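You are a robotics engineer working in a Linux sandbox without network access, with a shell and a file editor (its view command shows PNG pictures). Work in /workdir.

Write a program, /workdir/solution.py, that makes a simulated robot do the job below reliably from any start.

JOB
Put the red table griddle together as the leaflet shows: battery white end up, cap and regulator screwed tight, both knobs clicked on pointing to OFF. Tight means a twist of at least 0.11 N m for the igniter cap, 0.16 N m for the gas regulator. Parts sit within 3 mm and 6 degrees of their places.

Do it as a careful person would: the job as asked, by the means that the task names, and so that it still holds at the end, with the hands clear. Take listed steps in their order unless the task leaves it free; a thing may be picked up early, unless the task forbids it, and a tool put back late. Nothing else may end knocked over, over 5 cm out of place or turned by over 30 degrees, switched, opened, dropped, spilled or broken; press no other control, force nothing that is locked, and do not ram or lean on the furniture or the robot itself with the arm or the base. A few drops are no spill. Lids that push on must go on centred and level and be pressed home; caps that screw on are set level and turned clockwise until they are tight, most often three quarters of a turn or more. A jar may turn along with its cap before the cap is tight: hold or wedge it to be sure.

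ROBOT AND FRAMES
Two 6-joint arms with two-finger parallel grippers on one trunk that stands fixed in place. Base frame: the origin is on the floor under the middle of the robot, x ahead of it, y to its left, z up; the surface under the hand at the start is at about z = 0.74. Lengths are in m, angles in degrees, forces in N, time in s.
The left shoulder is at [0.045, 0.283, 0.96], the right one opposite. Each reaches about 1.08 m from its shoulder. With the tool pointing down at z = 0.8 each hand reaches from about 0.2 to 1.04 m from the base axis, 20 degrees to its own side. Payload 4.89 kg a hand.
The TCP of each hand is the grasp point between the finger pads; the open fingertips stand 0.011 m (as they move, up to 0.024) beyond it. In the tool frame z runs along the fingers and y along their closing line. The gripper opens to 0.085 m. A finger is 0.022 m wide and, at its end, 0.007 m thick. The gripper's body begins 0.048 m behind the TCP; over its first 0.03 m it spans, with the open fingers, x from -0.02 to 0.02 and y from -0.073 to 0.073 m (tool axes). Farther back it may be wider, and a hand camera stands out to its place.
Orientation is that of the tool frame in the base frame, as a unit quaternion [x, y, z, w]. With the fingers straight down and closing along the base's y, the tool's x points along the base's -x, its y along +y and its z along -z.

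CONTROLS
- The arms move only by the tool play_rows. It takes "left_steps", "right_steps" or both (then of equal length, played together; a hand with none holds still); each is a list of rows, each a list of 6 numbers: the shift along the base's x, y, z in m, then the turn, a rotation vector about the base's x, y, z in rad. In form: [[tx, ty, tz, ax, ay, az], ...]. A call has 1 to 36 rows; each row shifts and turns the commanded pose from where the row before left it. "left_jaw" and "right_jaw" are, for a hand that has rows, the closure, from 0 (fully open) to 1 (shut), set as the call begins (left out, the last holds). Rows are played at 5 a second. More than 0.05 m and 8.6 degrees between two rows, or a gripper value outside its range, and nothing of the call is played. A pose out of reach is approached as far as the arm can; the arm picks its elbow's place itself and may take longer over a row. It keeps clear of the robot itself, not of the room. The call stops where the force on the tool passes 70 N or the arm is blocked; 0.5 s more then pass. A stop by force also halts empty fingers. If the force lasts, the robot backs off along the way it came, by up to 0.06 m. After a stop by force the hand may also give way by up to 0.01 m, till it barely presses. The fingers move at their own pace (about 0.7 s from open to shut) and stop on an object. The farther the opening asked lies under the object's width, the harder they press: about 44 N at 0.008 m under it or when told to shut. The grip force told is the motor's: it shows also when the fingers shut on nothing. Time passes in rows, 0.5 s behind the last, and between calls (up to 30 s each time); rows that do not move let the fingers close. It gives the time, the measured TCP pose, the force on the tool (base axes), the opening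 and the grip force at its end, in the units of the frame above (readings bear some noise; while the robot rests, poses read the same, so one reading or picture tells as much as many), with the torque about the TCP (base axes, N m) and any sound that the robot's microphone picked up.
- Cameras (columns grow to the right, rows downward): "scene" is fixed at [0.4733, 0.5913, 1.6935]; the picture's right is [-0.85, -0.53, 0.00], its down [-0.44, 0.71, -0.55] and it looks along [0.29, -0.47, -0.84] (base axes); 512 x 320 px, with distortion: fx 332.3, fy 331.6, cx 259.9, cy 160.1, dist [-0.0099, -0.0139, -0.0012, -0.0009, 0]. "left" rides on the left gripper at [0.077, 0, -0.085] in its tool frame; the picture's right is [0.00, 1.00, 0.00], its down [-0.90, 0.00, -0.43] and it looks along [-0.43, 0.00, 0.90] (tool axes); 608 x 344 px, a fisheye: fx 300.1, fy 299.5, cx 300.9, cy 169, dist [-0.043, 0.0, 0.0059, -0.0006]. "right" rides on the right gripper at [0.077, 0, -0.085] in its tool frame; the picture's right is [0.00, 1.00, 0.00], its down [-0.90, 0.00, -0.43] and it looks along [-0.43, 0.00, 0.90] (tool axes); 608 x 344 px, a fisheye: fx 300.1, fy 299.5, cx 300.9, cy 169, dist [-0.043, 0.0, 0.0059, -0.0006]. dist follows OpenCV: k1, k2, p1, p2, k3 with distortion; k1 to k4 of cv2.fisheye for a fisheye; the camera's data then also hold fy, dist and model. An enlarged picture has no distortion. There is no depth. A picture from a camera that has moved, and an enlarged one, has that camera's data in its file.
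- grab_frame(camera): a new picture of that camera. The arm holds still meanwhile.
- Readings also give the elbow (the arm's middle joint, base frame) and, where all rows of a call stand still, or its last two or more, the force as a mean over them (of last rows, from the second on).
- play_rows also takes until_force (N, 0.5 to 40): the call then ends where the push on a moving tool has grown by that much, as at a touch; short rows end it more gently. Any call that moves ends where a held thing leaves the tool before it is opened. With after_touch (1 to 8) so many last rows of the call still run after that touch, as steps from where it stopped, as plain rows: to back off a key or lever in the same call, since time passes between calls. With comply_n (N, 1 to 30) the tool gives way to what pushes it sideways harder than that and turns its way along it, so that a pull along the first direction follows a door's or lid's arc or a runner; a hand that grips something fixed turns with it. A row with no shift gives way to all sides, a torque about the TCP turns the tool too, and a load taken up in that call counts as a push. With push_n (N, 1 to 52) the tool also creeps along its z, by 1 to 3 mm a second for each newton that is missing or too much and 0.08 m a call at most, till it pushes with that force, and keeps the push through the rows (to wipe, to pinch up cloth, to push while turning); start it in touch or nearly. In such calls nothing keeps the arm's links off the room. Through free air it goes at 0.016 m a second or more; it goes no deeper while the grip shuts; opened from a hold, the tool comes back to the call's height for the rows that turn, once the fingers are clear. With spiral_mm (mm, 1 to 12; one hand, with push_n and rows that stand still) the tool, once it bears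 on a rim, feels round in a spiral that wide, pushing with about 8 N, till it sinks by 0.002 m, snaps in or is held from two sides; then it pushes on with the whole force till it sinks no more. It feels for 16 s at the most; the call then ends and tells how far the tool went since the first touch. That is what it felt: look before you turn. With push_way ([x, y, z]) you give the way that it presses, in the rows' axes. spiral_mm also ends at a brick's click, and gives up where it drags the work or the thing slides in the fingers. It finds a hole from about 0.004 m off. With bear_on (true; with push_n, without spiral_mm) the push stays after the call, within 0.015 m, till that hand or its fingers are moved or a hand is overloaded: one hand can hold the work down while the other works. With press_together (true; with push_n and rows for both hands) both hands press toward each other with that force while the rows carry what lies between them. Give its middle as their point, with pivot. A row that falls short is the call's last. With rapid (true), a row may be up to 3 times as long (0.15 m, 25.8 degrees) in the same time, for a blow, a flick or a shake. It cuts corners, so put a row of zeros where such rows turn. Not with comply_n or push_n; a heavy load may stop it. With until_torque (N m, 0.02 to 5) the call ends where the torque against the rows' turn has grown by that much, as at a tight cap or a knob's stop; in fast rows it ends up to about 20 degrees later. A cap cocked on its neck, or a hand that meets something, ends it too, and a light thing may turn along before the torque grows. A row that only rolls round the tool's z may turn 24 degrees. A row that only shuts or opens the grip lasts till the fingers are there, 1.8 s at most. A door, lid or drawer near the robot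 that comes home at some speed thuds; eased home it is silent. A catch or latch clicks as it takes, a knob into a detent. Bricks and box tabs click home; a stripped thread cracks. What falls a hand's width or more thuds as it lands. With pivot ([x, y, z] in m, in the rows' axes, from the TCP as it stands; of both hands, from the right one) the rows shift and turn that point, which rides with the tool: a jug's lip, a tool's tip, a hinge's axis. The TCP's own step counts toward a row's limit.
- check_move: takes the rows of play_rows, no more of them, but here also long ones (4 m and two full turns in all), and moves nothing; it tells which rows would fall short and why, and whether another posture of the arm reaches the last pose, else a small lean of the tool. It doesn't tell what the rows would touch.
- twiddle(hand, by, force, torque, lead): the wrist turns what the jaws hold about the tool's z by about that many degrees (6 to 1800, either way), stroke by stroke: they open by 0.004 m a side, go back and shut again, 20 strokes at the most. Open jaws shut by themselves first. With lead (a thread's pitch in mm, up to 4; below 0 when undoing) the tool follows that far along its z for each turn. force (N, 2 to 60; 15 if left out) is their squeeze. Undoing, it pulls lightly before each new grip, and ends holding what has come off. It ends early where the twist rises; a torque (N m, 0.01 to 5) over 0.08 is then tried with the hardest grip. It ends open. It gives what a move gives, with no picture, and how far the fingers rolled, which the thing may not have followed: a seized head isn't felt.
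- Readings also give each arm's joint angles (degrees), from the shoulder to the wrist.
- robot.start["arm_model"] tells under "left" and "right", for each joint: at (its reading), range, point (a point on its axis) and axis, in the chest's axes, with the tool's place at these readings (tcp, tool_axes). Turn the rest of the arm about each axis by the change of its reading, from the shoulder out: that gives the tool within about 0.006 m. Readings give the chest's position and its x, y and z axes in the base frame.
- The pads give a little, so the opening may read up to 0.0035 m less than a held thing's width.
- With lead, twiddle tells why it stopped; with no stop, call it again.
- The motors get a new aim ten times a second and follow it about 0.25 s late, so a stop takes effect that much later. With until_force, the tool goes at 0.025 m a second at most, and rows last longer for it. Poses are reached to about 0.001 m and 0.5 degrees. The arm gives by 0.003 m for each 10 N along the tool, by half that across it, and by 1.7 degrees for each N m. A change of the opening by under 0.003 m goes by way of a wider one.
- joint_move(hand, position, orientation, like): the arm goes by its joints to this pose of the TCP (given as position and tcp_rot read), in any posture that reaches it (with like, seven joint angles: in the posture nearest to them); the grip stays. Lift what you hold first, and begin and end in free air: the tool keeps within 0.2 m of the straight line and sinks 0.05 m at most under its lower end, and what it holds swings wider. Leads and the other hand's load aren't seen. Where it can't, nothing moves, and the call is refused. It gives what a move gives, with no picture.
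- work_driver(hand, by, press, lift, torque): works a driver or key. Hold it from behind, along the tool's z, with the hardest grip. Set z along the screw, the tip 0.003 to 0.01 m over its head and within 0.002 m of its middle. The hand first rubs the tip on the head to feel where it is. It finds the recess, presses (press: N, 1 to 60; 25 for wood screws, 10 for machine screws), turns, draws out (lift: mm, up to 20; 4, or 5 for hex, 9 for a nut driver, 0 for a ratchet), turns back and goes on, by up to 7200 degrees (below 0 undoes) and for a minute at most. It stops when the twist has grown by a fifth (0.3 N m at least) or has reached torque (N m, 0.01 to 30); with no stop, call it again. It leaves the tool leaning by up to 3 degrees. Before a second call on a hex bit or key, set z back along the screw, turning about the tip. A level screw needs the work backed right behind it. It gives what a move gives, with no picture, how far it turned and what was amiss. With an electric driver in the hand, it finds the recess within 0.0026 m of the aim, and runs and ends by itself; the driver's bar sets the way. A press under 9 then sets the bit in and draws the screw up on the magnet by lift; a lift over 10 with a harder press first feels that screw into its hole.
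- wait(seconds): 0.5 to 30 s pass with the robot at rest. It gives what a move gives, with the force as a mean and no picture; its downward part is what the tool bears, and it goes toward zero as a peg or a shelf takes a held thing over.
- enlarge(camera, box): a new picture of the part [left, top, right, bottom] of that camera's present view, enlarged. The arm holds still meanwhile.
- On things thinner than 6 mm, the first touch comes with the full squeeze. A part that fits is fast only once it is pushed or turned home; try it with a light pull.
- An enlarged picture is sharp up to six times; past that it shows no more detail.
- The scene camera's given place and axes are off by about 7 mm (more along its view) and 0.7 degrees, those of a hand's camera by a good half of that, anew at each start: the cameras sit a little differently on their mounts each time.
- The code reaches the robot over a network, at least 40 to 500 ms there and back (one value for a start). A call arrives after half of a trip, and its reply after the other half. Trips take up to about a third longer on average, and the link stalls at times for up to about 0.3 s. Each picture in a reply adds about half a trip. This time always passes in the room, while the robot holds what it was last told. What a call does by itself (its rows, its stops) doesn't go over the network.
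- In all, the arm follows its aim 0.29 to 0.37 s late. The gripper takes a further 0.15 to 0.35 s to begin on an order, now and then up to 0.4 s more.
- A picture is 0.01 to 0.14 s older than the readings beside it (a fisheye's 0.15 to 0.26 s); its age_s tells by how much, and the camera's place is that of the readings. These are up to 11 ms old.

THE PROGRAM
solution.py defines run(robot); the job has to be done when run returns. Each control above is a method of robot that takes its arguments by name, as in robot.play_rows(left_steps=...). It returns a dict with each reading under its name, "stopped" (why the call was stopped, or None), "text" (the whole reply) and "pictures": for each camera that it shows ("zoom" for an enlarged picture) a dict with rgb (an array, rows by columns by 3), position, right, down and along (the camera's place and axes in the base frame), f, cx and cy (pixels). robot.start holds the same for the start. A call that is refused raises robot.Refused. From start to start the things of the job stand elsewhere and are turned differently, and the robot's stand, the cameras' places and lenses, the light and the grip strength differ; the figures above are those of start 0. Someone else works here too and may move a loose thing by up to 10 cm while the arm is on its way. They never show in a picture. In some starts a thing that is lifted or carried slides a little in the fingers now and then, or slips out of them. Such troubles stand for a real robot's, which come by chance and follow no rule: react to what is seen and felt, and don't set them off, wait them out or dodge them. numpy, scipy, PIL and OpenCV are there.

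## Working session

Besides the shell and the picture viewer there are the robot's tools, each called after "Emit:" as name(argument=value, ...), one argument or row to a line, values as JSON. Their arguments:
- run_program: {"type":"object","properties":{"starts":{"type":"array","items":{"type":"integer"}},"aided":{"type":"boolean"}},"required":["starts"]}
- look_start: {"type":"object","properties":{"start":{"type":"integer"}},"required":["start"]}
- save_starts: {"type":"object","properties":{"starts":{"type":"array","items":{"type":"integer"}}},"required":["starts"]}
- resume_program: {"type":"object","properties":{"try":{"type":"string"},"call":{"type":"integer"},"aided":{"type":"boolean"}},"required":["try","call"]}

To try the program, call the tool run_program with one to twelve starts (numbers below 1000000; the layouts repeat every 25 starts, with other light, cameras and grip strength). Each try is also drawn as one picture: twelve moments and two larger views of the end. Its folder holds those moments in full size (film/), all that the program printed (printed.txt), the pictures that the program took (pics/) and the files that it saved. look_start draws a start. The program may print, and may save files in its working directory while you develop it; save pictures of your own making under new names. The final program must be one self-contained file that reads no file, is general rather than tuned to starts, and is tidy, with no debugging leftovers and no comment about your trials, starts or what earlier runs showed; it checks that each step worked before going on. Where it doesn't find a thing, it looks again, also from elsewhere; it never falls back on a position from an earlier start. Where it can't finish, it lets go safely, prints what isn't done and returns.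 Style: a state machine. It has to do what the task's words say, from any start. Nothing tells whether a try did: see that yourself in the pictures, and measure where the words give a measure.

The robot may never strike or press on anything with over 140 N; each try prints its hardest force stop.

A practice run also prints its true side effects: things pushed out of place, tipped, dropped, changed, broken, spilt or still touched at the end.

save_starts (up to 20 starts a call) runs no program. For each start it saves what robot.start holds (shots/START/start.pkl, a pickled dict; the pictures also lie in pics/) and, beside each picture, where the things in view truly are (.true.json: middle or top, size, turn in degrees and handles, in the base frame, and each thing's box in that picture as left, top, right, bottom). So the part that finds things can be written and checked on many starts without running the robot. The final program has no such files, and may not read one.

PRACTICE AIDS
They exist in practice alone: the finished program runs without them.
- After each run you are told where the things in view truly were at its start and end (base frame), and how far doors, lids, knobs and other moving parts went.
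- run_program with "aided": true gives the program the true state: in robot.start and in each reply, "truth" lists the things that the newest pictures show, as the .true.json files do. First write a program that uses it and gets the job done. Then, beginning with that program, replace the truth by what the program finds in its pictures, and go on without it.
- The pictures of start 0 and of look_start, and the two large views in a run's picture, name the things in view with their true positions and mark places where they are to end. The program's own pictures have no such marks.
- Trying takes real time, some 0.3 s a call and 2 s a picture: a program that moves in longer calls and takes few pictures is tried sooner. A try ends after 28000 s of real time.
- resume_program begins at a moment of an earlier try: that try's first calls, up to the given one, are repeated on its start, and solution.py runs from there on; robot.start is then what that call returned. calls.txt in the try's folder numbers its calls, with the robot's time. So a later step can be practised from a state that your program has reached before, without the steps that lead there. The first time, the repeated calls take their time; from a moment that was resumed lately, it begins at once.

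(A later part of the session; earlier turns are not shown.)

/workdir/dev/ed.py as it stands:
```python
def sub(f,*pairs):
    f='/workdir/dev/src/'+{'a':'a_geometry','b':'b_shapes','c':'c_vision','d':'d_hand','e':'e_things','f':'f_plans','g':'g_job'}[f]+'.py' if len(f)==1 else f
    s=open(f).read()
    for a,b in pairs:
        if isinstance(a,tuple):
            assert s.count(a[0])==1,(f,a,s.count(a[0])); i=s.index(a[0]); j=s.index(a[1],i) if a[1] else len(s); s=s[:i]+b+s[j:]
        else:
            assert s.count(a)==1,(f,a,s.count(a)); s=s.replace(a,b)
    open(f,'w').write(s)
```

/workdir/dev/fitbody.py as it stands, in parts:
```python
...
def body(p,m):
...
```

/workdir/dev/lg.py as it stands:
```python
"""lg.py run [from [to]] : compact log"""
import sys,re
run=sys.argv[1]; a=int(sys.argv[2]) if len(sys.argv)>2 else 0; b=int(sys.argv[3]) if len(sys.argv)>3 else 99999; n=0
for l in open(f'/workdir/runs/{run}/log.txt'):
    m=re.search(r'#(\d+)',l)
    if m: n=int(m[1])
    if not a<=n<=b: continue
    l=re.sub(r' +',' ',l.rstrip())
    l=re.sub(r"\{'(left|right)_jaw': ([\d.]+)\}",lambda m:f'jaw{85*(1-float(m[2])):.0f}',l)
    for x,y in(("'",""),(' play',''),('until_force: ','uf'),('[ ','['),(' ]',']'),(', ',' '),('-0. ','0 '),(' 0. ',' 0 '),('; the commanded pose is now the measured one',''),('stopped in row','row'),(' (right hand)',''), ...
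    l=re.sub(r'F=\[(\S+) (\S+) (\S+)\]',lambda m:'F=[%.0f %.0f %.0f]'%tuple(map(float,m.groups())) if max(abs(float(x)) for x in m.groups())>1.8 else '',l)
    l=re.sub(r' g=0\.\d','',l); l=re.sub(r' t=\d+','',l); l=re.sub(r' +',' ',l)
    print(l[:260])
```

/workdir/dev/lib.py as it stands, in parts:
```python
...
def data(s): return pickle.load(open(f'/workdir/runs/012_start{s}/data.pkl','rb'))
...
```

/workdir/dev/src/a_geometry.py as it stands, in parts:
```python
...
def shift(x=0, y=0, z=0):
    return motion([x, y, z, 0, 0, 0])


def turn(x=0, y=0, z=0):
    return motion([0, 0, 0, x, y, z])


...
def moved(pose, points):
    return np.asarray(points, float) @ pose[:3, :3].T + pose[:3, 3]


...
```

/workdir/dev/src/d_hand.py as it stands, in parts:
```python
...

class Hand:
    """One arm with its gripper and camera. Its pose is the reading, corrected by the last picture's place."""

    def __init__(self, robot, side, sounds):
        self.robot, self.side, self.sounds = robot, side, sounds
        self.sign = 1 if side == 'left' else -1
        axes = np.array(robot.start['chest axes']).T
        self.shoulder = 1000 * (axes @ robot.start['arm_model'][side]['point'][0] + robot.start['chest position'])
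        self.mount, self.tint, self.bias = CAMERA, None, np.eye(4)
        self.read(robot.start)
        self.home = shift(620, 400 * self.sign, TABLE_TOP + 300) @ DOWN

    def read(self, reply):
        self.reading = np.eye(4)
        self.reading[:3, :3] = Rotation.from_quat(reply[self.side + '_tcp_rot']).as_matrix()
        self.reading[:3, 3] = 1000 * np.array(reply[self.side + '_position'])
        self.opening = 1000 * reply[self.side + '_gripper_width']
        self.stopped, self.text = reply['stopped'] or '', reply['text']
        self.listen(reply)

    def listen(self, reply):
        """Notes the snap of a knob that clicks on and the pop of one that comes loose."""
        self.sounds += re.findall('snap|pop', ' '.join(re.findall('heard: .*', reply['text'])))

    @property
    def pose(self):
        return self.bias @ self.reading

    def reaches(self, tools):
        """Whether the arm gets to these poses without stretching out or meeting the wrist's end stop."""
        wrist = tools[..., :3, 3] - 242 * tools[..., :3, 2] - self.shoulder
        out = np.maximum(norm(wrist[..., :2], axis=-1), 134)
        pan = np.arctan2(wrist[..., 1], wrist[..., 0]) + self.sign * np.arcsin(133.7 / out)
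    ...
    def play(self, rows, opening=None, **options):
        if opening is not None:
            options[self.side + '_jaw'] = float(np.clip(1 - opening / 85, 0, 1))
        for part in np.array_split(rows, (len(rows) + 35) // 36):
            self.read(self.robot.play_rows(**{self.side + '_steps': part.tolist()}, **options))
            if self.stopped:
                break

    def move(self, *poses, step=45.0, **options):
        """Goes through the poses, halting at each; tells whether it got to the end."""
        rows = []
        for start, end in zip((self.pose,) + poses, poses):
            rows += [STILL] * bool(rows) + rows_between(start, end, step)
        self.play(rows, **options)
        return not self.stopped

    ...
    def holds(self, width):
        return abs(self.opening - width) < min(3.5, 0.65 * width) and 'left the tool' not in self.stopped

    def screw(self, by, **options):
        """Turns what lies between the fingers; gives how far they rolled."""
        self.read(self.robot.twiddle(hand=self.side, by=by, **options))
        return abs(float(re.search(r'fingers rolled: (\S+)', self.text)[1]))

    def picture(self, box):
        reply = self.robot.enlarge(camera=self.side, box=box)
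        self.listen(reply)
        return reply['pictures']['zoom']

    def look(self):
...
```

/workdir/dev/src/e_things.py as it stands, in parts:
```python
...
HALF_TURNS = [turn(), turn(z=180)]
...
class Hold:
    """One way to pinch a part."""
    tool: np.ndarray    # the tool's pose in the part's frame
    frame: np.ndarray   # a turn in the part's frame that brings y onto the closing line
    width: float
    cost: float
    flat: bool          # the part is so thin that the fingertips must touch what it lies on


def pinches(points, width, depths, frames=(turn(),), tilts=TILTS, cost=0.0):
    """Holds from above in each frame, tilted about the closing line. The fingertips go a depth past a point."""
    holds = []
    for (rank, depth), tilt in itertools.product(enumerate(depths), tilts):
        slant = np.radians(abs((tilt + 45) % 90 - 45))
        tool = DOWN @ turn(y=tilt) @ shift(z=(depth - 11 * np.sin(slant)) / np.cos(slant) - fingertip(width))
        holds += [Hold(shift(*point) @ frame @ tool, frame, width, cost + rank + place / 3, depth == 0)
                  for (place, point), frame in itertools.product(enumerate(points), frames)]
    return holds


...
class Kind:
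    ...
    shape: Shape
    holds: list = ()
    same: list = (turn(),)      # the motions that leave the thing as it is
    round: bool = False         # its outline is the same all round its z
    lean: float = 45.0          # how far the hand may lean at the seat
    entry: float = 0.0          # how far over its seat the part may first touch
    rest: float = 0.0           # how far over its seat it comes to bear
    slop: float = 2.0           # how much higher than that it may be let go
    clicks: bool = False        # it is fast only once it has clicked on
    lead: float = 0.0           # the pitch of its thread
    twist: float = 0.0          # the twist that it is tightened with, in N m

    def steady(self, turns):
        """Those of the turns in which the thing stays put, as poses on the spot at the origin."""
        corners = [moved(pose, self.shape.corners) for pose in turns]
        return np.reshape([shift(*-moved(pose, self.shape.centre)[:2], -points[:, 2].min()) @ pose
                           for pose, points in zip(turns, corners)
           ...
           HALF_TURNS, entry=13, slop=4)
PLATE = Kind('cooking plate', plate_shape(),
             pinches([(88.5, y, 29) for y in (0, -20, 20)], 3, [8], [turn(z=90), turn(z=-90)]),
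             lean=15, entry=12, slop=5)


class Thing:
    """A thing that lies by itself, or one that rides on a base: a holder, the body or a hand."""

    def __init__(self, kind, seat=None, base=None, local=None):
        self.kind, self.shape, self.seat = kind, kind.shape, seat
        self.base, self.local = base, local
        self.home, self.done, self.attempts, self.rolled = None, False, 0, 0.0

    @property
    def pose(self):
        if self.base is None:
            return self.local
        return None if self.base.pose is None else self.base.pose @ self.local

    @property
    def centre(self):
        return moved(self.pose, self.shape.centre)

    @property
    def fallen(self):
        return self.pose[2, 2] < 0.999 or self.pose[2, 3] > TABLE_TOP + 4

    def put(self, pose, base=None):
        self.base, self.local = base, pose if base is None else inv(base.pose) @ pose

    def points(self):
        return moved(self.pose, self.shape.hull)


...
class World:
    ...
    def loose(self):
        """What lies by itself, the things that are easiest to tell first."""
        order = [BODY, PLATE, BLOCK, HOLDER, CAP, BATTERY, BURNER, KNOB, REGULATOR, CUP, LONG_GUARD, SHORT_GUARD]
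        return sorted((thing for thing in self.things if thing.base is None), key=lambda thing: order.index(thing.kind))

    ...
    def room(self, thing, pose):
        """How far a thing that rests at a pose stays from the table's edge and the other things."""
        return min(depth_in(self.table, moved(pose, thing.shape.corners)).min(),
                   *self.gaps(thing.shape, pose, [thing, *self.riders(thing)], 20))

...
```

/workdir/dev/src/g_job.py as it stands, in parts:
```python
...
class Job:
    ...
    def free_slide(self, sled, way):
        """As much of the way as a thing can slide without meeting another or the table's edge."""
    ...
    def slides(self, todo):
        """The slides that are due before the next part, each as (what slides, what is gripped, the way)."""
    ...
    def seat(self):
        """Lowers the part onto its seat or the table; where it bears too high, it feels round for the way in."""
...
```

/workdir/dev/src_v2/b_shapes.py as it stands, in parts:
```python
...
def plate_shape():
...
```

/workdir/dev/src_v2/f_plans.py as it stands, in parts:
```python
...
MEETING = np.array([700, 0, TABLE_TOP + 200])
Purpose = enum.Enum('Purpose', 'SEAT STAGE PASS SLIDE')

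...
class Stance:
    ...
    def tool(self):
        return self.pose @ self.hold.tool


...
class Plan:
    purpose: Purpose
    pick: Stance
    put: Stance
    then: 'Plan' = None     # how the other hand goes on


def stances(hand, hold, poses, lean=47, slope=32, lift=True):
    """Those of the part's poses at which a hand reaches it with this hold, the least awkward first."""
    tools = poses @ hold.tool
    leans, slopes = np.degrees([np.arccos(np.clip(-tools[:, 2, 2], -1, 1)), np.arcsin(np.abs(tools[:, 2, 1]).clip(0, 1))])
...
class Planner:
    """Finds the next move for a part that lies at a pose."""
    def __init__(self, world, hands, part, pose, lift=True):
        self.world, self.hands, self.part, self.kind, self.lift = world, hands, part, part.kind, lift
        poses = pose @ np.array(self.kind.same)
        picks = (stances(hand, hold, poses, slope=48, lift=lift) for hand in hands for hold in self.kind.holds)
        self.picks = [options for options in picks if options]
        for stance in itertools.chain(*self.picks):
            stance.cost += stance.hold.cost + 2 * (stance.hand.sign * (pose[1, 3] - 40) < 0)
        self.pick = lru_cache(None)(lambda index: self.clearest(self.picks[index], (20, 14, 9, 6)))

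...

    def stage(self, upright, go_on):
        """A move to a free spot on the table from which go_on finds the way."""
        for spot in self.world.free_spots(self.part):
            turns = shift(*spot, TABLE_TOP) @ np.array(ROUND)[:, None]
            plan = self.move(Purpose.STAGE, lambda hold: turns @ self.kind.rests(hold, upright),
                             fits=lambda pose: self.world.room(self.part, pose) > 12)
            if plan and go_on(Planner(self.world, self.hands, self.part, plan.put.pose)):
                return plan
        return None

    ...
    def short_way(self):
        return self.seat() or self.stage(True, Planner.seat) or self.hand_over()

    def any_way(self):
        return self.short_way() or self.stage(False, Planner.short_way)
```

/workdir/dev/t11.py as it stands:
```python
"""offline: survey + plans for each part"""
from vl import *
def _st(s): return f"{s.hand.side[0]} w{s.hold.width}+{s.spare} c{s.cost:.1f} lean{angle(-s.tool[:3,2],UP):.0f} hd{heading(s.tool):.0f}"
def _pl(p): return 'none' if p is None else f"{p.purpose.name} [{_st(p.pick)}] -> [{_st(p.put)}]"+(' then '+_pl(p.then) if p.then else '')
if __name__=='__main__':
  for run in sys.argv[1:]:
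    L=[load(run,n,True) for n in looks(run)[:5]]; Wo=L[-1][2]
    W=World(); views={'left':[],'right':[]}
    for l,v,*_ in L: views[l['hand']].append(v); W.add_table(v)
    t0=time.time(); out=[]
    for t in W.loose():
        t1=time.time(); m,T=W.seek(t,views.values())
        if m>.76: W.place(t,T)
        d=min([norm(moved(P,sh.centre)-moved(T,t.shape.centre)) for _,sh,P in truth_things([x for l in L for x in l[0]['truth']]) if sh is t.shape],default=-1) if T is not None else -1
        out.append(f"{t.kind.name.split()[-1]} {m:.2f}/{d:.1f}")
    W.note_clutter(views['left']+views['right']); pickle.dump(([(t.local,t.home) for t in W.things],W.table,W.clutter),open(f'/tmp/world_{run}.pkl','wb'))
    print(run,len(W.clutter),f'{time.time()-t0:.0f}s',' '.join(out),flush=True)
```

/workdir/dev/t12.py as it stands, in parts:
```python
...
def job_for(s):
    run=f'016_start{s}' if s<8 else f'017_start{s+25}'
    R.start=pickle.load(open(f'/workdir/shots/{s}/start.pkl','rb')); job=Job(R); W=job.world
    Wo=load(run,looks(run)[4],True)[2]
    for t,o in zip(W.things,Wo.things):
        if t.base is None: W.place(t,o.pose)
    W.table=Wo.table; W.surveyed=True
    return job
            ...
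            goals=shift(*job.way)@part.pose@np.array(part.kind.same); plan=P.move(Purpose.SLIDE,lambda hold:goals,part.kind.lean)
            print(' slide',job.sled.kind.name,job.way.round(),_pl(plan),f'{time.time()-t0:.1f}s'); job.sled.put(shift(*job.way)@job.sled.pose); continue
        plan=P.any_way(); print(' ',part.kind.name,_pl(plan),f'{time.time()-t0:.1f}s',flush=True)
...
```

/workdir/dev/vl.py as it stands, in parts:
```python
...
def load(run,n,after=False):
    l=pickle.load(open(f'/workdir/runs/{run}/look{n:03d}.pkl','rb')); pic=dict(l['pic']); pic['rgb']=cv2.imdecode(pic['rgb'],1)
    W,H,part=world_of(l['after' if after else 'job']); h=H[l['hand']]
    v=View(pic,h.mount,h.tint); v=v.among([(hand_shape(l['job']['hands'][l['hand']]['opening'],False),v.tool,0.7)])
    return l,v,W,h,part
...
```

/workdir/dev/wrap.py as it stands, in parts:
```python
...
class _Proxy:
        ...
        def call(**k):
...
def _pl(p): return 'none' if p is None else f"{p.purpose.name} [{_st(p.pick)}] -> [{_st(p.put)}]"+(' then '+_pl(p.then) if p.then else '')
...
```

```bash
cd /workdir/dev; python lg.py 023_start4 240 262; echo; python lg.py 023_start5 306 332; cat /tmp/t8a.txt /tmp/t8b.txt | sed 's/  */ /g; s/up .*\] //' | awk '{printf "%s | ", $0; if (NR%3==0) print ""}'
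```

```text
 #240 r n=4 {push_n: 8 spiral_mm: 3 } p=[912. -41.5 816.7] w=3.1 g=15.3 [the right tool went since the first touch: [0.0009 -0.0006 -0.0081] row 4: it sank and bears again or is held from two sides]
RELEASE #240 drip cup
 #241 r n=1 jaw13 p=[912. -41.5 816.8] w=12.7
 #242 r n=2 p=[911.9 -41.7 834.] w=12.7
 #243 r n=1 jaw60 p=[912. -42.6 862.6] w=60.4
CHECK #243 drip cup
 #244 look r
 confirm body m=0.86 d=[0. 0 0 0 0. 0.2] at [791. 78. 740.] 0.3s
 confirm drip cup m=0.76 d=[-0.7 -0.1 0 1.1 -0.5 0.1] at [914. -18. 765.] 0.2s
CHOOSE #244 drip cup
APPROACH #244 cooking plate
 #245 r n=13 p=[619. -397.8 1041.9] w=60.4
 #246 l n=13 jaw60 p=[825.6 407.7 845.6] w=59.6
 #247 look l
 confirm cooking plate m=0.69 d=[-0.4 -0.5 0 0 0 -0.] at [735. 406. 739.] 0.5s
 plan SEAT [l w3+20 c1.2 lean0 hd-89 at[824. 409. 784.]] -> [l w3+9 c1.3 lean0 hd-87 at[880. 83. 855.]] 0.9s
APPROACH #247 cooking plate
 plan SEAT [l w3+20 c1.2 lean0 hd-89 at[824. 408. 784.]] -> [l w3+9 c1.3 lean0 hd-87 at[880. 83. 855.]] 0.1s
GRASP #247 cooking plate
 #248 l n=1 jaw23 p=[825.4 407.8 845.3] w=23.7
 #249 l n=13 {uf6} p=[824.3 407.8 785.1] w=23.7
 #250 look l
 confirm cooking plate m=0.72 d=[0.4 -0.8 0 0 0 0.] at [736. 405. 739.] 0.5s
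 #251 l n=1 jaw0 p=[824.4 407.8 785.] w=3.8 g=16.8
CARRY #251 cooking plate
 #252 l n=20 p=[836. 333.3 888.9] w=0.1 g=15.8 [row 11: the held thing left the tool]
!!! TROUBLE the left hand fell short: row 11: the held thing left the tool
RECOVER #252 cooking plate
 #253 l n=1 jaw10 p=[835.9 335.6 889.7] w=10.1
 #254 l n=1 p=[835.9 335.7 889.6] w=10.1
LOOK_AROUND #254 cooking plate
 #255 l n=2 jaw85 p=[769. 288.7 899.] w=85.5
 #256 look l
 #257 l n=15 jaw85 p=[799. 350.1 902.] w=85.5
 #258 look l
 #259 l n=15 jaw85 p=[733.9 367.3 899.8] w=85.5
 #260 look l
 confirm guard block m=0.86 d=[0.2 -0.1 -0.2 0 0. 0.] at [954. 424. 740.] 0.5s
 hunt cooking plate m=0.94 at [788. 377. 759.] up [0. 0 1.] 8.2s
CHOOSE #260 cooking plate
APPROACH #260 cooking plate
 #261 l n=32 jaw60 p=[864.2 374.4 845.9] w=60.5
 #262 look l
 confirm cooking plate m=0.65 d=[-0.5 -1. 0 0. 0 -0.1] at [776. 377. 740.] 0.4s
 plan SEAT [l w3+20 c3.3 lean0 hd-93 at[865. 373. 784.]] -> [l w3+9 c1.3 lean0 hd-87 at[880. 83. 855.]] 0.9s
APPROACH #262 cooking plate
 plan SEAT [l w3+20 c3.3 lean0 hd-93 at[865. 372. 784.]] -> [l w3+9 c1.3 lean0 hd-87 at[880. 83. 855.]] 0.2s
GRASP #262 cooking plate

 #306 look r
 confirm body m=0.86 d=[-0.5 -0.2 -0.1 0 0 0.1] at [808. 93. 740.] 0.2s
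 confirm drip cup m=0.71 d=[-0.7 0.1 -0.1 2.5 1.7 -0.] at [924. -10. 765.] 0.2s
CHOOSE #306 drip cup
APPROACH #306 cooking plate
 #307 r n=14 p=[622.3 -402.8 1040.8] w=60.3
 #308 l n=14 jaw60 p=[819.3 435.8 844.6] w=60.3
 #309 look l
 confirm cooking plate m=0.76 d=[0.5 0.3 0 0 0 0.1] at [730. 438. 739.] 0.5s
 plan SEAT [l w3+20 c1.3 lean0 hd-92 at[818. 435. 784.]] -> [l w3+9 c1.4 lean0 hd-90 at[897. 92. 855.]] 0.9s
APPROACH #309 cooking plate
 plan SEAT [l w3+20 c1.3 lean0 hd-92 at[818. 435. 784.]] -> [l w3+9 c1.4 lean0 hd-90 at[897. 92. 855.]] 0.1s
GRASP #309 cooking plate
 #310 l n=1 jaw23 p=[816.7 435. 844.6] w=23.5
 #311 l n=13 {uf6} p=[816.9 434.6 786.] w=23.5
 #312 look l
 confirm cooking plate m=0.66 d=[-0.4 0.6 0 0 0 -0.1] at [730. 438. 739.] 0.5s
 #313 l n=1 p=[817.9 435.2 783.8] w=23.5
 #314 l n=1 jaw0 p=[817.8 435.3 783.8] w=3.4 g=25.4
CARRY #314 cooking plate
 #315 l n=21 p=[900. 95.7 890.8] F=[9 10 -3] w=7.1 g=29.2
!!! TROUBLE the cooking plate is not in the fingers as it should be
RECOVER #315 cooking plate
 #316 l n=14 p=[815.5 431. 885.4] w=0.0 g=23.4 [row 14: the held thing left the tool]
!!! TROUBLE the left hand fell short: row 14: the held thing left the tool
RECOVER #316 cooking plate
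 #317 l n=1 jaw10 p=[815.6 430.9 885.5] w=10.3
 #318 l n=1 p=[815.6 430.9 885.5] w=10.3
LOOK_AROUND #318 cooking plate
 #319 l n=3 jaw85 p=[728. 387.9 901.3] w=85.1
 #320 look l
 #321 l n=15 jaw85 p=[785.3 430.9 898.7] w=85.1
 #322 look l
 #323 l n=15 jaw85 p=[729.9 474.9 899.8] w=85.1
 #324 look l
 confirm guard block m=0.92 d=[-0.9 0.5 -0.3 0 0.1 0.4] at [962. 403. 740.] 0.4s
 hunt cooking plate m=0.89 at [775. 422. 758.] up [0. 0 1.] 9.4s
 huntT cooking plate m=0.92 at [775. 422. 758.] up [0. 0 1.] 37.4s
CHOOSE #324 cooking plate
APPROACH #324 cooking plate
 #325 l n=27 jaw60 p=[851.4 430. 847.5] w=60.2
 #326 look l
 confirm cooking plate m=0.73 d=[-0.2 -1.3 0 0 0 -0.] at [764. 420. 739.] 0.4s
 plan SEAT [l w3+20 c1.2 lean0 hd-85 at[852. 429. 784.]] -> [l w3+9 c1.4 lean0 hd-90 at[897. 92. 855.]] 0.9s
APPROACH #326 cooking plate
 plan SEAT [l w3+20 c1.2 lean0 hd-85 at[852. 427. 784.]] -> [l w3+9 c1.4 lean0 hd-90 at[897. 92. 855.]] 0.1s
GRASP #326 cooking plate
 #327 l n=1 jaw23 p=[850.4 427.7 847.3] w=23.3
 #328 l n=13 {uf6} p=[851.8 426.9 783.3] w=23.3
 #329 look l
 confirm cooking plate m=0.64 d=[0.7 0 0. 0 0 0.1] at [764. 420. 739.] 0.5s
 #330 l n=1 jaw0 p=[851.4 426.8 783.4] w=3.5 g=24.4
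CARRY #330 cooking plate
 #331 l n=20 p=[900.1 95.3 886.1] F=[5 7 -4] w=6.4 g=28.6
!!! TROUBLE the cooking plate is not in the fingers as it should be
RECOVER #331 cooking plate
 #332 l n=14 p=[847.6 425.4 885.2] F=[-1 -0 -6] w=6.4 g=29.0
25 1796 [1072. -25. 740.] | 0 battery 0.00 0.63 [-1. 1. 0.] 39s | 1 igniter cap 0.00 0.81 [-1. 1. -4.] 39s | 
2 knob 0.00 0.64 [-1. 2. -1.] 188s | 3 short guard 0.00 0.79 [ -29. -166. -18.] 29s | 4 short guard 0.00 0.94 [ 1. -1. 1.] 11s | 
5 drip c27s | 6 cooking plate 0.00 0.67 [-0. 2. -1.] 151s | 27 1689 [1074. -127. 740.] | 
7 burner tube 0.00 0.82 [ 1. -1. -4.] 44s | 8 battery 0.00 0.74 [2. 1. 1.] 50s | 9 igniter cap 0.00 0.85 [2. 1. 1.] 31s | 
10 long guard 0.00 0.91 [0. 1. 2.] 17s | 11 short guard 0.00 0.80 [ -50. -197. 30.] 30s | 12 drip c28s | 
29 1694 [ 990. -210. 740.] | 13 burner tube 0.00 0.74 [ 1. -2. 1.] 63s | 14 battery 0.00 0.99 [ 1. -1. 0.] 26s | 
15 knob 0.00 1.00 [ 1. -1. 0.] 29s | 16 long guard 0.00 0.91 [-1. 0. 1.] 17s | 17 short guard 0.00 1.00 [-1. 1. 0.] 15s | 
18 short guard 0.00 0.90 [-1. -0. 1.] 14s | 19 drip c18s | 20 cooking plate 0.00 0.87 [-1. 0. -0.] 45s | 
31 1668 [1076. -118. 740.] | 21 burner tube 0.00 0.92 [1. 1. 0.] 47s | 22 burner tube 0.00 0.93 [-1. 0. 0.] 4s | 
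23 battery 0.00 0.92 [-1. 0. 0.] 30s | 24 igniter cap 0.00 0.86 [-1. 0. 3.] 35s | 25 knob 0.00 1.01 [-1. -0. 1.] 39s | 
26 knob 0.00 0.95 [-2. -0. 1.] 21s | 27 long guard 0.00 0.87 [1. 2. 1.] 15s | 28 short guard 0.00 0.77 [-148. -64. -13.] 39s | 
29 short guard 0.00 1.01 [ 1. -0. 1.] 13s | 30 drip c30s | 31 cooking plate 0.00 0.92 [ 0. 0. -0.] 85s | 
33 1763 [ 580. -154. 740.] | 32 burner tube 0.00 0.81 [ 1. -1. -0.] 34s | 33 burner tube 0.00 0.61 [-17. 331. 28.] 57s | 
34 battery 0.00 0.99 [ 1. -1. 0.] 98s | 35 gas regulator 0.00 0.91 [ 0. -0. 1.] 80s | 36 knob 0.00 0.83 [ 1. -1. -1.] 29s | 
37 long guard 0.00 0.86 [ -97. -221. 6.] 13s | 38 drip c29s | 39 cooking plate 0.00 0.79 [-1. 0. -1.] 101s | 
34 1884 [ 579. -254. 740.] | 40 burner tube 0.00 0.87 [1. 1. 0.] 49s | 41 battery 0.00 0.93 [ 1. 1. -1.] 17s | 
42 igniter cap 0.00 0.95 [1. 0. 0.] 5s | 43 knob 0.00 0.82 [ 2. -1. 0.] 40s | 44 knob 0.00 0.84 [ -5. -102. 6.] 31s | 
45 long guard 0.00 0.71 [-1. -1. 1.] 42s | 46 short guard 0.00 1.00 [-1. -0. 0.] 18s | 47 short guard 0.00 0.98 [-1. -1. -1.] 15s | 
48 drip c45s | 35 1737 [1072. -111. 740.] | 49 burner tube 0.00 0.92 [ 1. -0. 0.] 31s | 
50 battery 0.00 0.84 [ 2. -1. 0.] 55s | 51 gas regulator 0.00 0.94 [ 2. -1. 0.] 5s | 52 long guard 0.00 0.85 [ -92. -194. 47.] 29s | 
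53 short guard 0.00 0.80 [-102. -228. 37.] 22s | 54 drip c14s | 55 cooking plate 0.00 0.80 [ 1. -0. -0.] 90s | 
36 1861 [1027. -207. 740.] | 56 burner tube 0.00 0.75 [-1. 1. -0.] 86s | 57 battery 0.00 0.97 [-1. 0. 2.] 29s | 
58 igniter cap 0.00 0.92 [-1. 1. 4.] 27s | 59 gas regulator 0.00 0.45 [-0. -0. 30.] 54s | 60 knob 0.00 0.88 [-1. 0. 0.] 32s | 
61 knob 0.00 0.80 [-0. 2. 2.] 28s | 62 long guard 0.00 0.87 [ 2. -0. -1.] 31s | 63 short guard 0.00 0.83 [ 0. -1. -1.] 30s | 
64 short guard 0.00 0.76 [-144. 70. -11.] 28s | 65 drip c18s | 66 cooking plate 0.00 0.87 [ 1. -1. -1.] 52s | 
```

```bash
cd /workdir/runs; for r in 022_start{0,1,2,3} 023_start{4,5,6,7}; do echo $r $(ls -l --time-style=+%H:%M $r | awk '{print $6}' | sort | sed -n '2p;$p') $(tail -1 $r/printed.txt); done; ls -l --time-style=+%H:%M /tmp/t8a.txt /tmp/t8b.txt; for r in 023_start{4,5,6,7}; do grep -h 'jaw.: 1.0' $r/log.txt | sed 's/.*w=/w=/' | awk '{printf "%s/%s ", $1,$2}' | sed 's/w=//g; s/g=//g'; echo; done; head -5 023_start7/calls.txt; cd ../dev; python lg.py 023_start7 286 318 | grep -v -E 'look|plan' | cut -c1-150
```

```text
022_start0 00:00 01:23 clock 546.0 calls 133 cpu 417
022_start1 00:00 02:00 clock 1649.5 calls 538 cpu 486
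022_start2 00:00 01:39 clock 985.8 calls 318 cpu 420
022_start3 00:00 02:04 clock 1169.9 calls 312 cpu 1829
023_start4 00:00 03:07 clock 1135.0 calls 350 cpu 489
023_start5 00:00 03:36 clock 1583.3 calls 458 cpu 1757
023_start6 00:00 03:08 clock 1231.1 calls 398 cpu 368
023_start7 00:00 03:01 clock 979.0 calls 344 cpu 277
-rw-r--r-- 1 agent agent 2057 02:56 /tmp/t8a.txt
-rw-r--r-- 1 agent agent 2258 02:58 /tmp/t8b.txt
18.1/19.3 18.0/19.4 13.9/19.9 27.3/19.5 35.4/19.6 35.7/19.7 35.4/19.8 3.1/14.9 2.8/15.5 3.0/15.5 3.0/15.1 2.7/15.4 3.5/15.4 3.8/16.8 3.5/16.5 3.5/16.4 3.6/17.1 
18.1/29.1 18.1/28.7 13.8/29.1 27.6/28.8 35.6/28.7 35.3/29.0 35.3/28.7 3.2/24.0 3.3/25.0 3.4/24.0 3.0/24.2 3.2/23.7 3.3/23.9 3.4/25.4 3.5/24.4 3.6/25.9 3.6/25.5 3.7/25.1 3.6/25.3 3.6/25.1 
2.9/30.9 18.0/34.7 17.5/34.8 14.1/34.7 27.2/34.6 35.3/34.1 34.4/36.0 34.7/34.3 35.5/35.4 2.8/30.1 2.9/30.4 2.7/29.6 2.7/29.9 3.4/29.4 3.6/31.3 3.6/31.0 3.9/31.7 3.6/31.5 
2.6/39.8 18.2/43.8 18.0/44.0 18.1/43.8 13.8/43.7 27.1/44.3 35.9/42.9 35.7/43.8 35.1/43.5 35.0/44.4 2.7/38.7 3.0/39.0 2.7/39.0 2.9/38.6 2.9/38.6 3.0/37.6 3.1/38.6 3.4/40.1 
1 1.3 s play_rows
2 1.4 s enlarge
3 3.9 s play_rows
4 4.0 s enlarge
5 7.2 s play_rows
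 #286 r n=10 jaw60 p=[986.1 -297. 846.9] w=59.8
 confirm drip cup m=0.79 d=[0 0 0 0 0. -0.4] at [983. -268. 739.] 0.2s
APPROACH #287 drip cup
GRASP #287 drip cup
 #288 r n=1 jaw23 p=[986.5 -293.1 845.7] w=23.0
 #289 r n=11 {uf6} p=[987.6 -292. 792.9] w=23.0
 confirm drip cup m=0.87 d=[0.6 0.5 0 0 0 0.2] at [983. -267. 739.] 0.2s
 #291 r n=1 p=[987.4 -294.6 791.9] w=23.0
 #292 r n=1 jaw0 p=[987.3 -294.4 792.4] F=[0 0 2] w=3.0 g=37.6
CARRY #292 drip cup
 #293 r n=16 p=[973.9 -246.4 887.3] w=0.0 g=34.5 [row 9: the held thing left the tool]
!!! TROUBLE the right hand fell short: row 9: the held thing left the tool
RECOVER #293 drip cup
 #294 r n=1 jaw10 p=[974. -245.8 888.7] w=10.1
 #295 r n=1 p=[974. -245.8 888.8] w=10.1
LOOK_AROUND #295 drip cup
 #296 r n=13 jaw85 p=[937.7 -183.5 900.2] w=85.3
 #298 r n=15 jaw85 p=[976. -231.3 906.3] w=85.3
 #300 r n=15 jaw85 p=[951.1 -268.4 898.2] w=85.3
 confirm battery holder m=0.88 d=[-0.2 0.6 0 0 0 -0.2] at [892. -108. 740.] 0.4s
 hunt drip cup m=0.85 at [971. -333. 760.] up [0 0 1.] 2.8s
 huntT drip cup m=0.88 at [971. -333. 760.] up [0 0 1.] 12.3s
CHOOSE #301 drip cup
APPROACH #301 drip cup
 #302 r n=16 jaw60 p=[970.1 -360.3 845.7] w=60.4
 confirm drip cup m=0.84 d=[1. 0.8 0 0 0. -0.1] at [972. -332. 739.] 0.2s
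APPROACH #303 drip cup
GRASP #303 drip cup
 #304 r n=1 jaw23 p=[971.1 -358.8 846.3] w=23.2
 #305 r n=11 {uf6} p=[971.6 -357. 792.1] w=23.2
 confirm drip cup m=0.76 d=[-0.1 0.6 0 0 0 0.3] at [972. -332. 739.] 0.3s
 #307 r n=1 p=[971.6 -359.6 792.1] w=23.2
 #308 r n=1 jaw0 p=[971.4 -359.1 792.8] F=[0 1 2] w=3.1 g=38.6
CARRY #308 drip cup
 #309 r n=19 p=[914.3 -35.1 888.5] w=2.7 g=38.3
AIM #309 drip cup
 confirm body m=0.79 d=[-3. 1. 0 0 0 0.] at [800. 94. 740.] 0.8s
 confirm drip cup m=0.77 d=[-1.1 -0.1 -1.5 -0.2 1.4 0.3] at [917. -9. 834.] 0.1s
SEAT #310 drip cup
 #311 r n=1 p=[913. -35.6 888.9] w=2.7 g=38.8
 #312 r n=11 {uf6} p=[912.8 -34.8 836.] w=2.7 g=38.8
 #313 r n=11 {uf4} p=[912.4 -35.1 819.1] w=2.7 g=39.0 ["row 11: the force on the tool changed by as much as was asked; the commanded pose now lies on 
RELEASE #313 drip cup
 #314 r n=1 jaw13 p=[912.3 -35. 819.1] w=12.5
 #315 r n=2 p=[912.8 -35. 833.1] w=12.5
 #316 r n=1 jaw60 p=[913.6 -37.2 859.5] w=59.9
CHECK #316 drip cup
 confirm body m=0.73 d=[0. 0.2 0 0 0 -0.] at [800. 95. 740.] 1.2s
 confirm drip cup m=0.77 d=[0.3 -0.4 0.1 0.7 0 0.2] at [917. -9. 765.] 0.2s
CHOOSE #317 drip cup
APPROACH #317 cooking plate
 #318 r n=14 p=[618.3 -396.8 1042.7] w=59.9
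```

```bash
cd /workdir/dev; cat > /tmp/e6.py <<'EOF'
import sys; sys.path.insert(0,'/workdir/dev')
from ed import sub
sub('d',
('class Hand:','''def in_step(rows, arm):
    """The rows for a point that lies at arm from the TCP and moves with the tool."""
    for row in rows:
        swung = moved(turn(*np.degrees(row[3:])), arm)
        yield np.r_[row[:3] + (swung - arm) / 1000, row[3:]].tolist()
        arm = swung


class Hand:'''),
("        self.read(robot.start)\n","        self.partner = None     # the other hand, while both carry one thing\n        self.read(robot.start)\n"),
("        self.stopped, self.text = reply['stopped'] or '', reply['text']\n        self.listen(reply)\n","        self.stopped, self.text = reply['stopped'] or '', reply['text']\n"),
("""            self.read(self.robot.play_rows(**{self.side + '_steps': part.tolist()}, **options))
""","""            options[self.side + '_steps'] = part.tolist()
            if self.partner:
                options[self.partner.side + '_steps'] = list(in_step(part, (self.partner.pose - self.pose)[:3, 3]))
            self.call(self.robot.play_rows, **options)
"""),
(("    def listen(self, reply):","    @property"),'''    def call(self, control, **options):
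        """Runs a control, and notes the snap of a knob that clicks on and the pop of one that comes loose."""
        reply = control(**options)
        self.sounds += re.findall('snap|pop', ' '.join(re.findall('heard: .*', reply['text'])))
        for hand in (self, self.partner or self) if self.side + '_position' in reply else ():
            hand.read(reply)
        return reply

'''),
("self.read(self.robot.twiddle(hand=self.side, by=by, **options))","self.call(self.robot.twiddle, hand=self.side, by=by, **options)"),
("""        reply = self.robot.enlarge(camera=self.side, box=box)
        self.listen(reply)
        return reply['pictures']['zoom']
""","""        return self.call(self.robot.enlarge, camera=self.side, box=box)['pictures']['zoom']
"""),
("""        return abs(self.opening - width) < min(3.5, 0.65 * width) and 'left the tool' not in self.stopped
""","""        return 'left the tool' not in self.stopped and all(
            abs(hand.opening - width) < min(3.5, 0.65 * width) for hand in (self, self.partner or self))
"""),
)
sub('e',
("    tool: np.ndarray    # the tool's pose in the part's frame\n","    point: tuple        # where the part is pinched\n    tool: np.ndarray    # the tool's pose in the part's frame\n"),
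("Hold(shift(*point) @ frame @ tool,","Hold(point, shift(*point) @ frame @ tool,"),
("    clicks: bool = False ","    heavy: bool = False         # it takes both hands\n    clicks: bool = False "),
(("PLATE = Kind(","class Thing:"),'''PLATE = Kind('cooking plate', plate_shape(),
             pinches([(x, y, 29) for x in (0, -25, 25, -50, 50) for y in (136.5, -136.5)], 3, [8], HALF_TURNS)
             + pinches([(88.5, 0, 29)], 3, [8], [turn(z=90), turn(z=-90)]),
             entry=12, slop=4, heavy=True)


'''))
sub('f',("'SEAT STAGE PASS SLIDE'","'SEAT STAGE PASS BRACE SLIDE'"),
("    then: 'Plan' = None     # how the other hand goes on\n","""    then: 'Plan' = None     # how the other hand goes on

    @property
    def cost(self):
        return self.pick.cost + self.put.cost + (self.then.cost if self.then else 0)
"""),
("""        self.world, self.hands, self.part, self.kind, self.lift = world, hands, part, part.kind, lift
""","""        self.world, self.hands, self.part, self.kind, self.pose, self.lift = world, hands, part, part.kind, pose, lift
"""),
("    def stage(self, upright","""    def seat_together(self):
        \"\"\"The right hand and then the left take a heavy part on opposite sides of its middle.\"\"\"
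        planners = {hand.side: Planner(self.world, [hand], self.part, self.pose) for hand in self.hands}
        plans, seats = [], self.seats()
        for x, y, z in {hold.point for hold in self.kind.holds if hold.point[1] > 0}:
            lead = planners['left'].move(Purpose.SEAT, lambda hold: seats if hold.point == (x, y, z) else [])
            brace = planners['right'].move(Purpose.BRACE, lambda hold: seats if hold.point == (-x, -y, z) else [])
            if lead and brace:
                plans.append(replace(brace, then=lead))
        return min(plans, key=attrgetter('cost'), default=None)

    def stage(self, upright"""),
("        return self.short_way() or self.stage(False","        if self.kind.heavy:\n            return self.seat_together()\n        return self.short_way() or self.stage(False"))
EOF
python /tmp/e6.py; python - <<'EOF'
import pickle,glob
d=pickle.load(open('/workdir/runs/012_start0/data.pkl','rb')); print(d[0]['read'].keys())
EOF
grep -n "enlarge" -A3 ../runs/023_start7/calls.txt | head -3; cat > /tmp/t18.py <<'EOF'
import sys; sys.path.insert(0,'/workdir/dev')
from t12 import *
from t12 import _pl
for s in map(int,sys.argv[1:]):
    job=job_for(s); W=job.world
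    for sled,h,way in job.slides(W.parts):
        if sled is W.body: W.body.put(shift(*job.free_slide(sled,way))@sled.pose)
    for p in W.parts[:-1]: p.put(W.seat(p),W.body)
    p=W.parts[-1]; t0=time.time(); plan=Planner(W,list(job.hands.values()),p,p.pose).any_way()
    print(s,round(W.room(p,p.pose)),(W.body.pose-p.pose)[:2,3].round(),plan and plan.pick.hold.point,_pl(plan),f'{time.time()-t0:.1f}',flush=True)
EOF
export OMP_NUM_THREADS=1; python /tmp/t18.py 0 1 2 3 4 5 6 7 8 9 10 11
```

```text
dict_keys(['stopped', 'clock', 'left_position', 'left_tcp_rot', 'left_wrist_force', 'left_moment', 'left_gripper_width', 'left_gripper_force', 'left_joint angles', 'left_elbow', 'right_position', 'right_tcp_rot', 'right_wrist_force', 'right_moment', 'right_gripper_width', 'right_gripper_force', 'right_joint angles', 'right_elbow', 'chest position', 'chest axes', 'truth', 'arm_model'])
2:2 1.4 s enlarge
3-3 3.9 s play_rows
4:4 4.0 s enlarge
0 20 [  77. -369.] (0, -136.5, 29) BRACE [r w3+20 c4.6 lean32 hd-3] -> [r w3+9 c2.9 lean32 hd3] then SEAT [l w3+20 c0.2 lean0 hd-3] -> [l w3+9 c0.4 lean0 hd3] 1.1
1 20 [  57. -336.] (0, -136.5, 29) BRACE [r w3+20 c4.6 lean32 hd1] -> [r w3+9 c3.0 lean32 hd-2] then SEAT [l w3+20 c0.3 lean0 hd1] -> [l w3+9 c0.3 lean0 hd-2] 1.0
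2 20 [  71. -383.] (0, -136.5, 29) BRACE [r w3+20 c5.4 lean45 hd-2] -> [r w3+9 c4.2 lean45 hd2] then SEAT [l w3+20 c0.2 lean0 hd-2] -> [l w3+9 c0.4 lean0 hd2] 0.9
3 20 [  67. -332.] (0, -136.5, 29) BRACE [r w3+20 c4.7 lean32 hd-6] -> [r w3+9 c2.9 lean32 hd3] then SEAT [l w3+20 c0.1 lean0 hd-6] -> [l w3+9 c0.4 lean0 hd3] 0.9
4 20 [  54. -328.] (-25, -136.5, 29) BRACE [r w3+20 c4.7 lean23 hd1] -> [r w3+9 c1.8 lean23 hd3] then SEAT [l w3+20 c1.6 lean0 hd1] -> [l w3+9 c0.4 lean0 hd3] 1.1
5 20 [  82. -345.] (0, -136.5, 29) BRACE [r w3+20 c4.6 lean32 hd-2] -> [r w3+9 c3.0 lean32 hd-1] then SEAT [l w3+20 c0.2 lean0 hd-2] -> [l w3+9 c0.3 lean0 hd-1] 0.7
6 20 [  62. -355.] (0, -136.5, 29) BRACE [r w3+20 c4.6 lean32 hd2] -> [r w3+9 c3.0 lean32 hd1] then SEAT [l w3+20 c0.3 lean0 hd2] -> [l w3+9 c0.4 lean0 hd1] 0.7
7 20 [  82. -349.] (0, -136.5, 29) BRACE [r w3+20 c4.6 lean32 hd-1] -> [r w3+9 c3.0 lean32 hd-1] then SEAT [l w3+20 c0.2 lean0 hd-1] -> [l w3+9 c0.3 lean0 hd-1] 0.7
8 20 [  93. -373.] (0, -136.5, 29) BRACE [r w3+20 c4.7 lean32 hd-5] -> [r w3+9 c3.1 lean32 hd-6] then SEAT [l w3+20 c0.2 lean0 hd-5] -> [l w3+9 c0.2 lean0 hd-6] 0.6
9 20 [  83. -339.] (0, -136.5, 29) BRACE [r w3+20 c4.6 lean32 hd-4] -> [r w3+9 c3.0 lean32 hd-2] then SEAT [l w3+20 c0.2 lean0 hd-4] -> [l w3+9 c0.3 lean0 hd-2] 0.7
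10 20 [  72. -345.] (0, -136.5, 29) BRACE [r w3+20 c4.7 lean32 hd-4] -> [r w3+9 c3.1 lean32 hd-7] then SEAT [l w3+20 c0.2 lean0 hd-4] -> [l w3+9 c0.2 lean0 hd-7] 0.5
11 20 [ 108. -372.] (0, -136.5, 29) BRACE [r w3+20 c4.5 lean32 hd5] -> [r w3+9 c3.0 lean32 hd-1] then SEAT [l w3+20 c0.3 lean0 hd5] -> [l w3+9 c0.3 lean0 hd-1] 0.7
```

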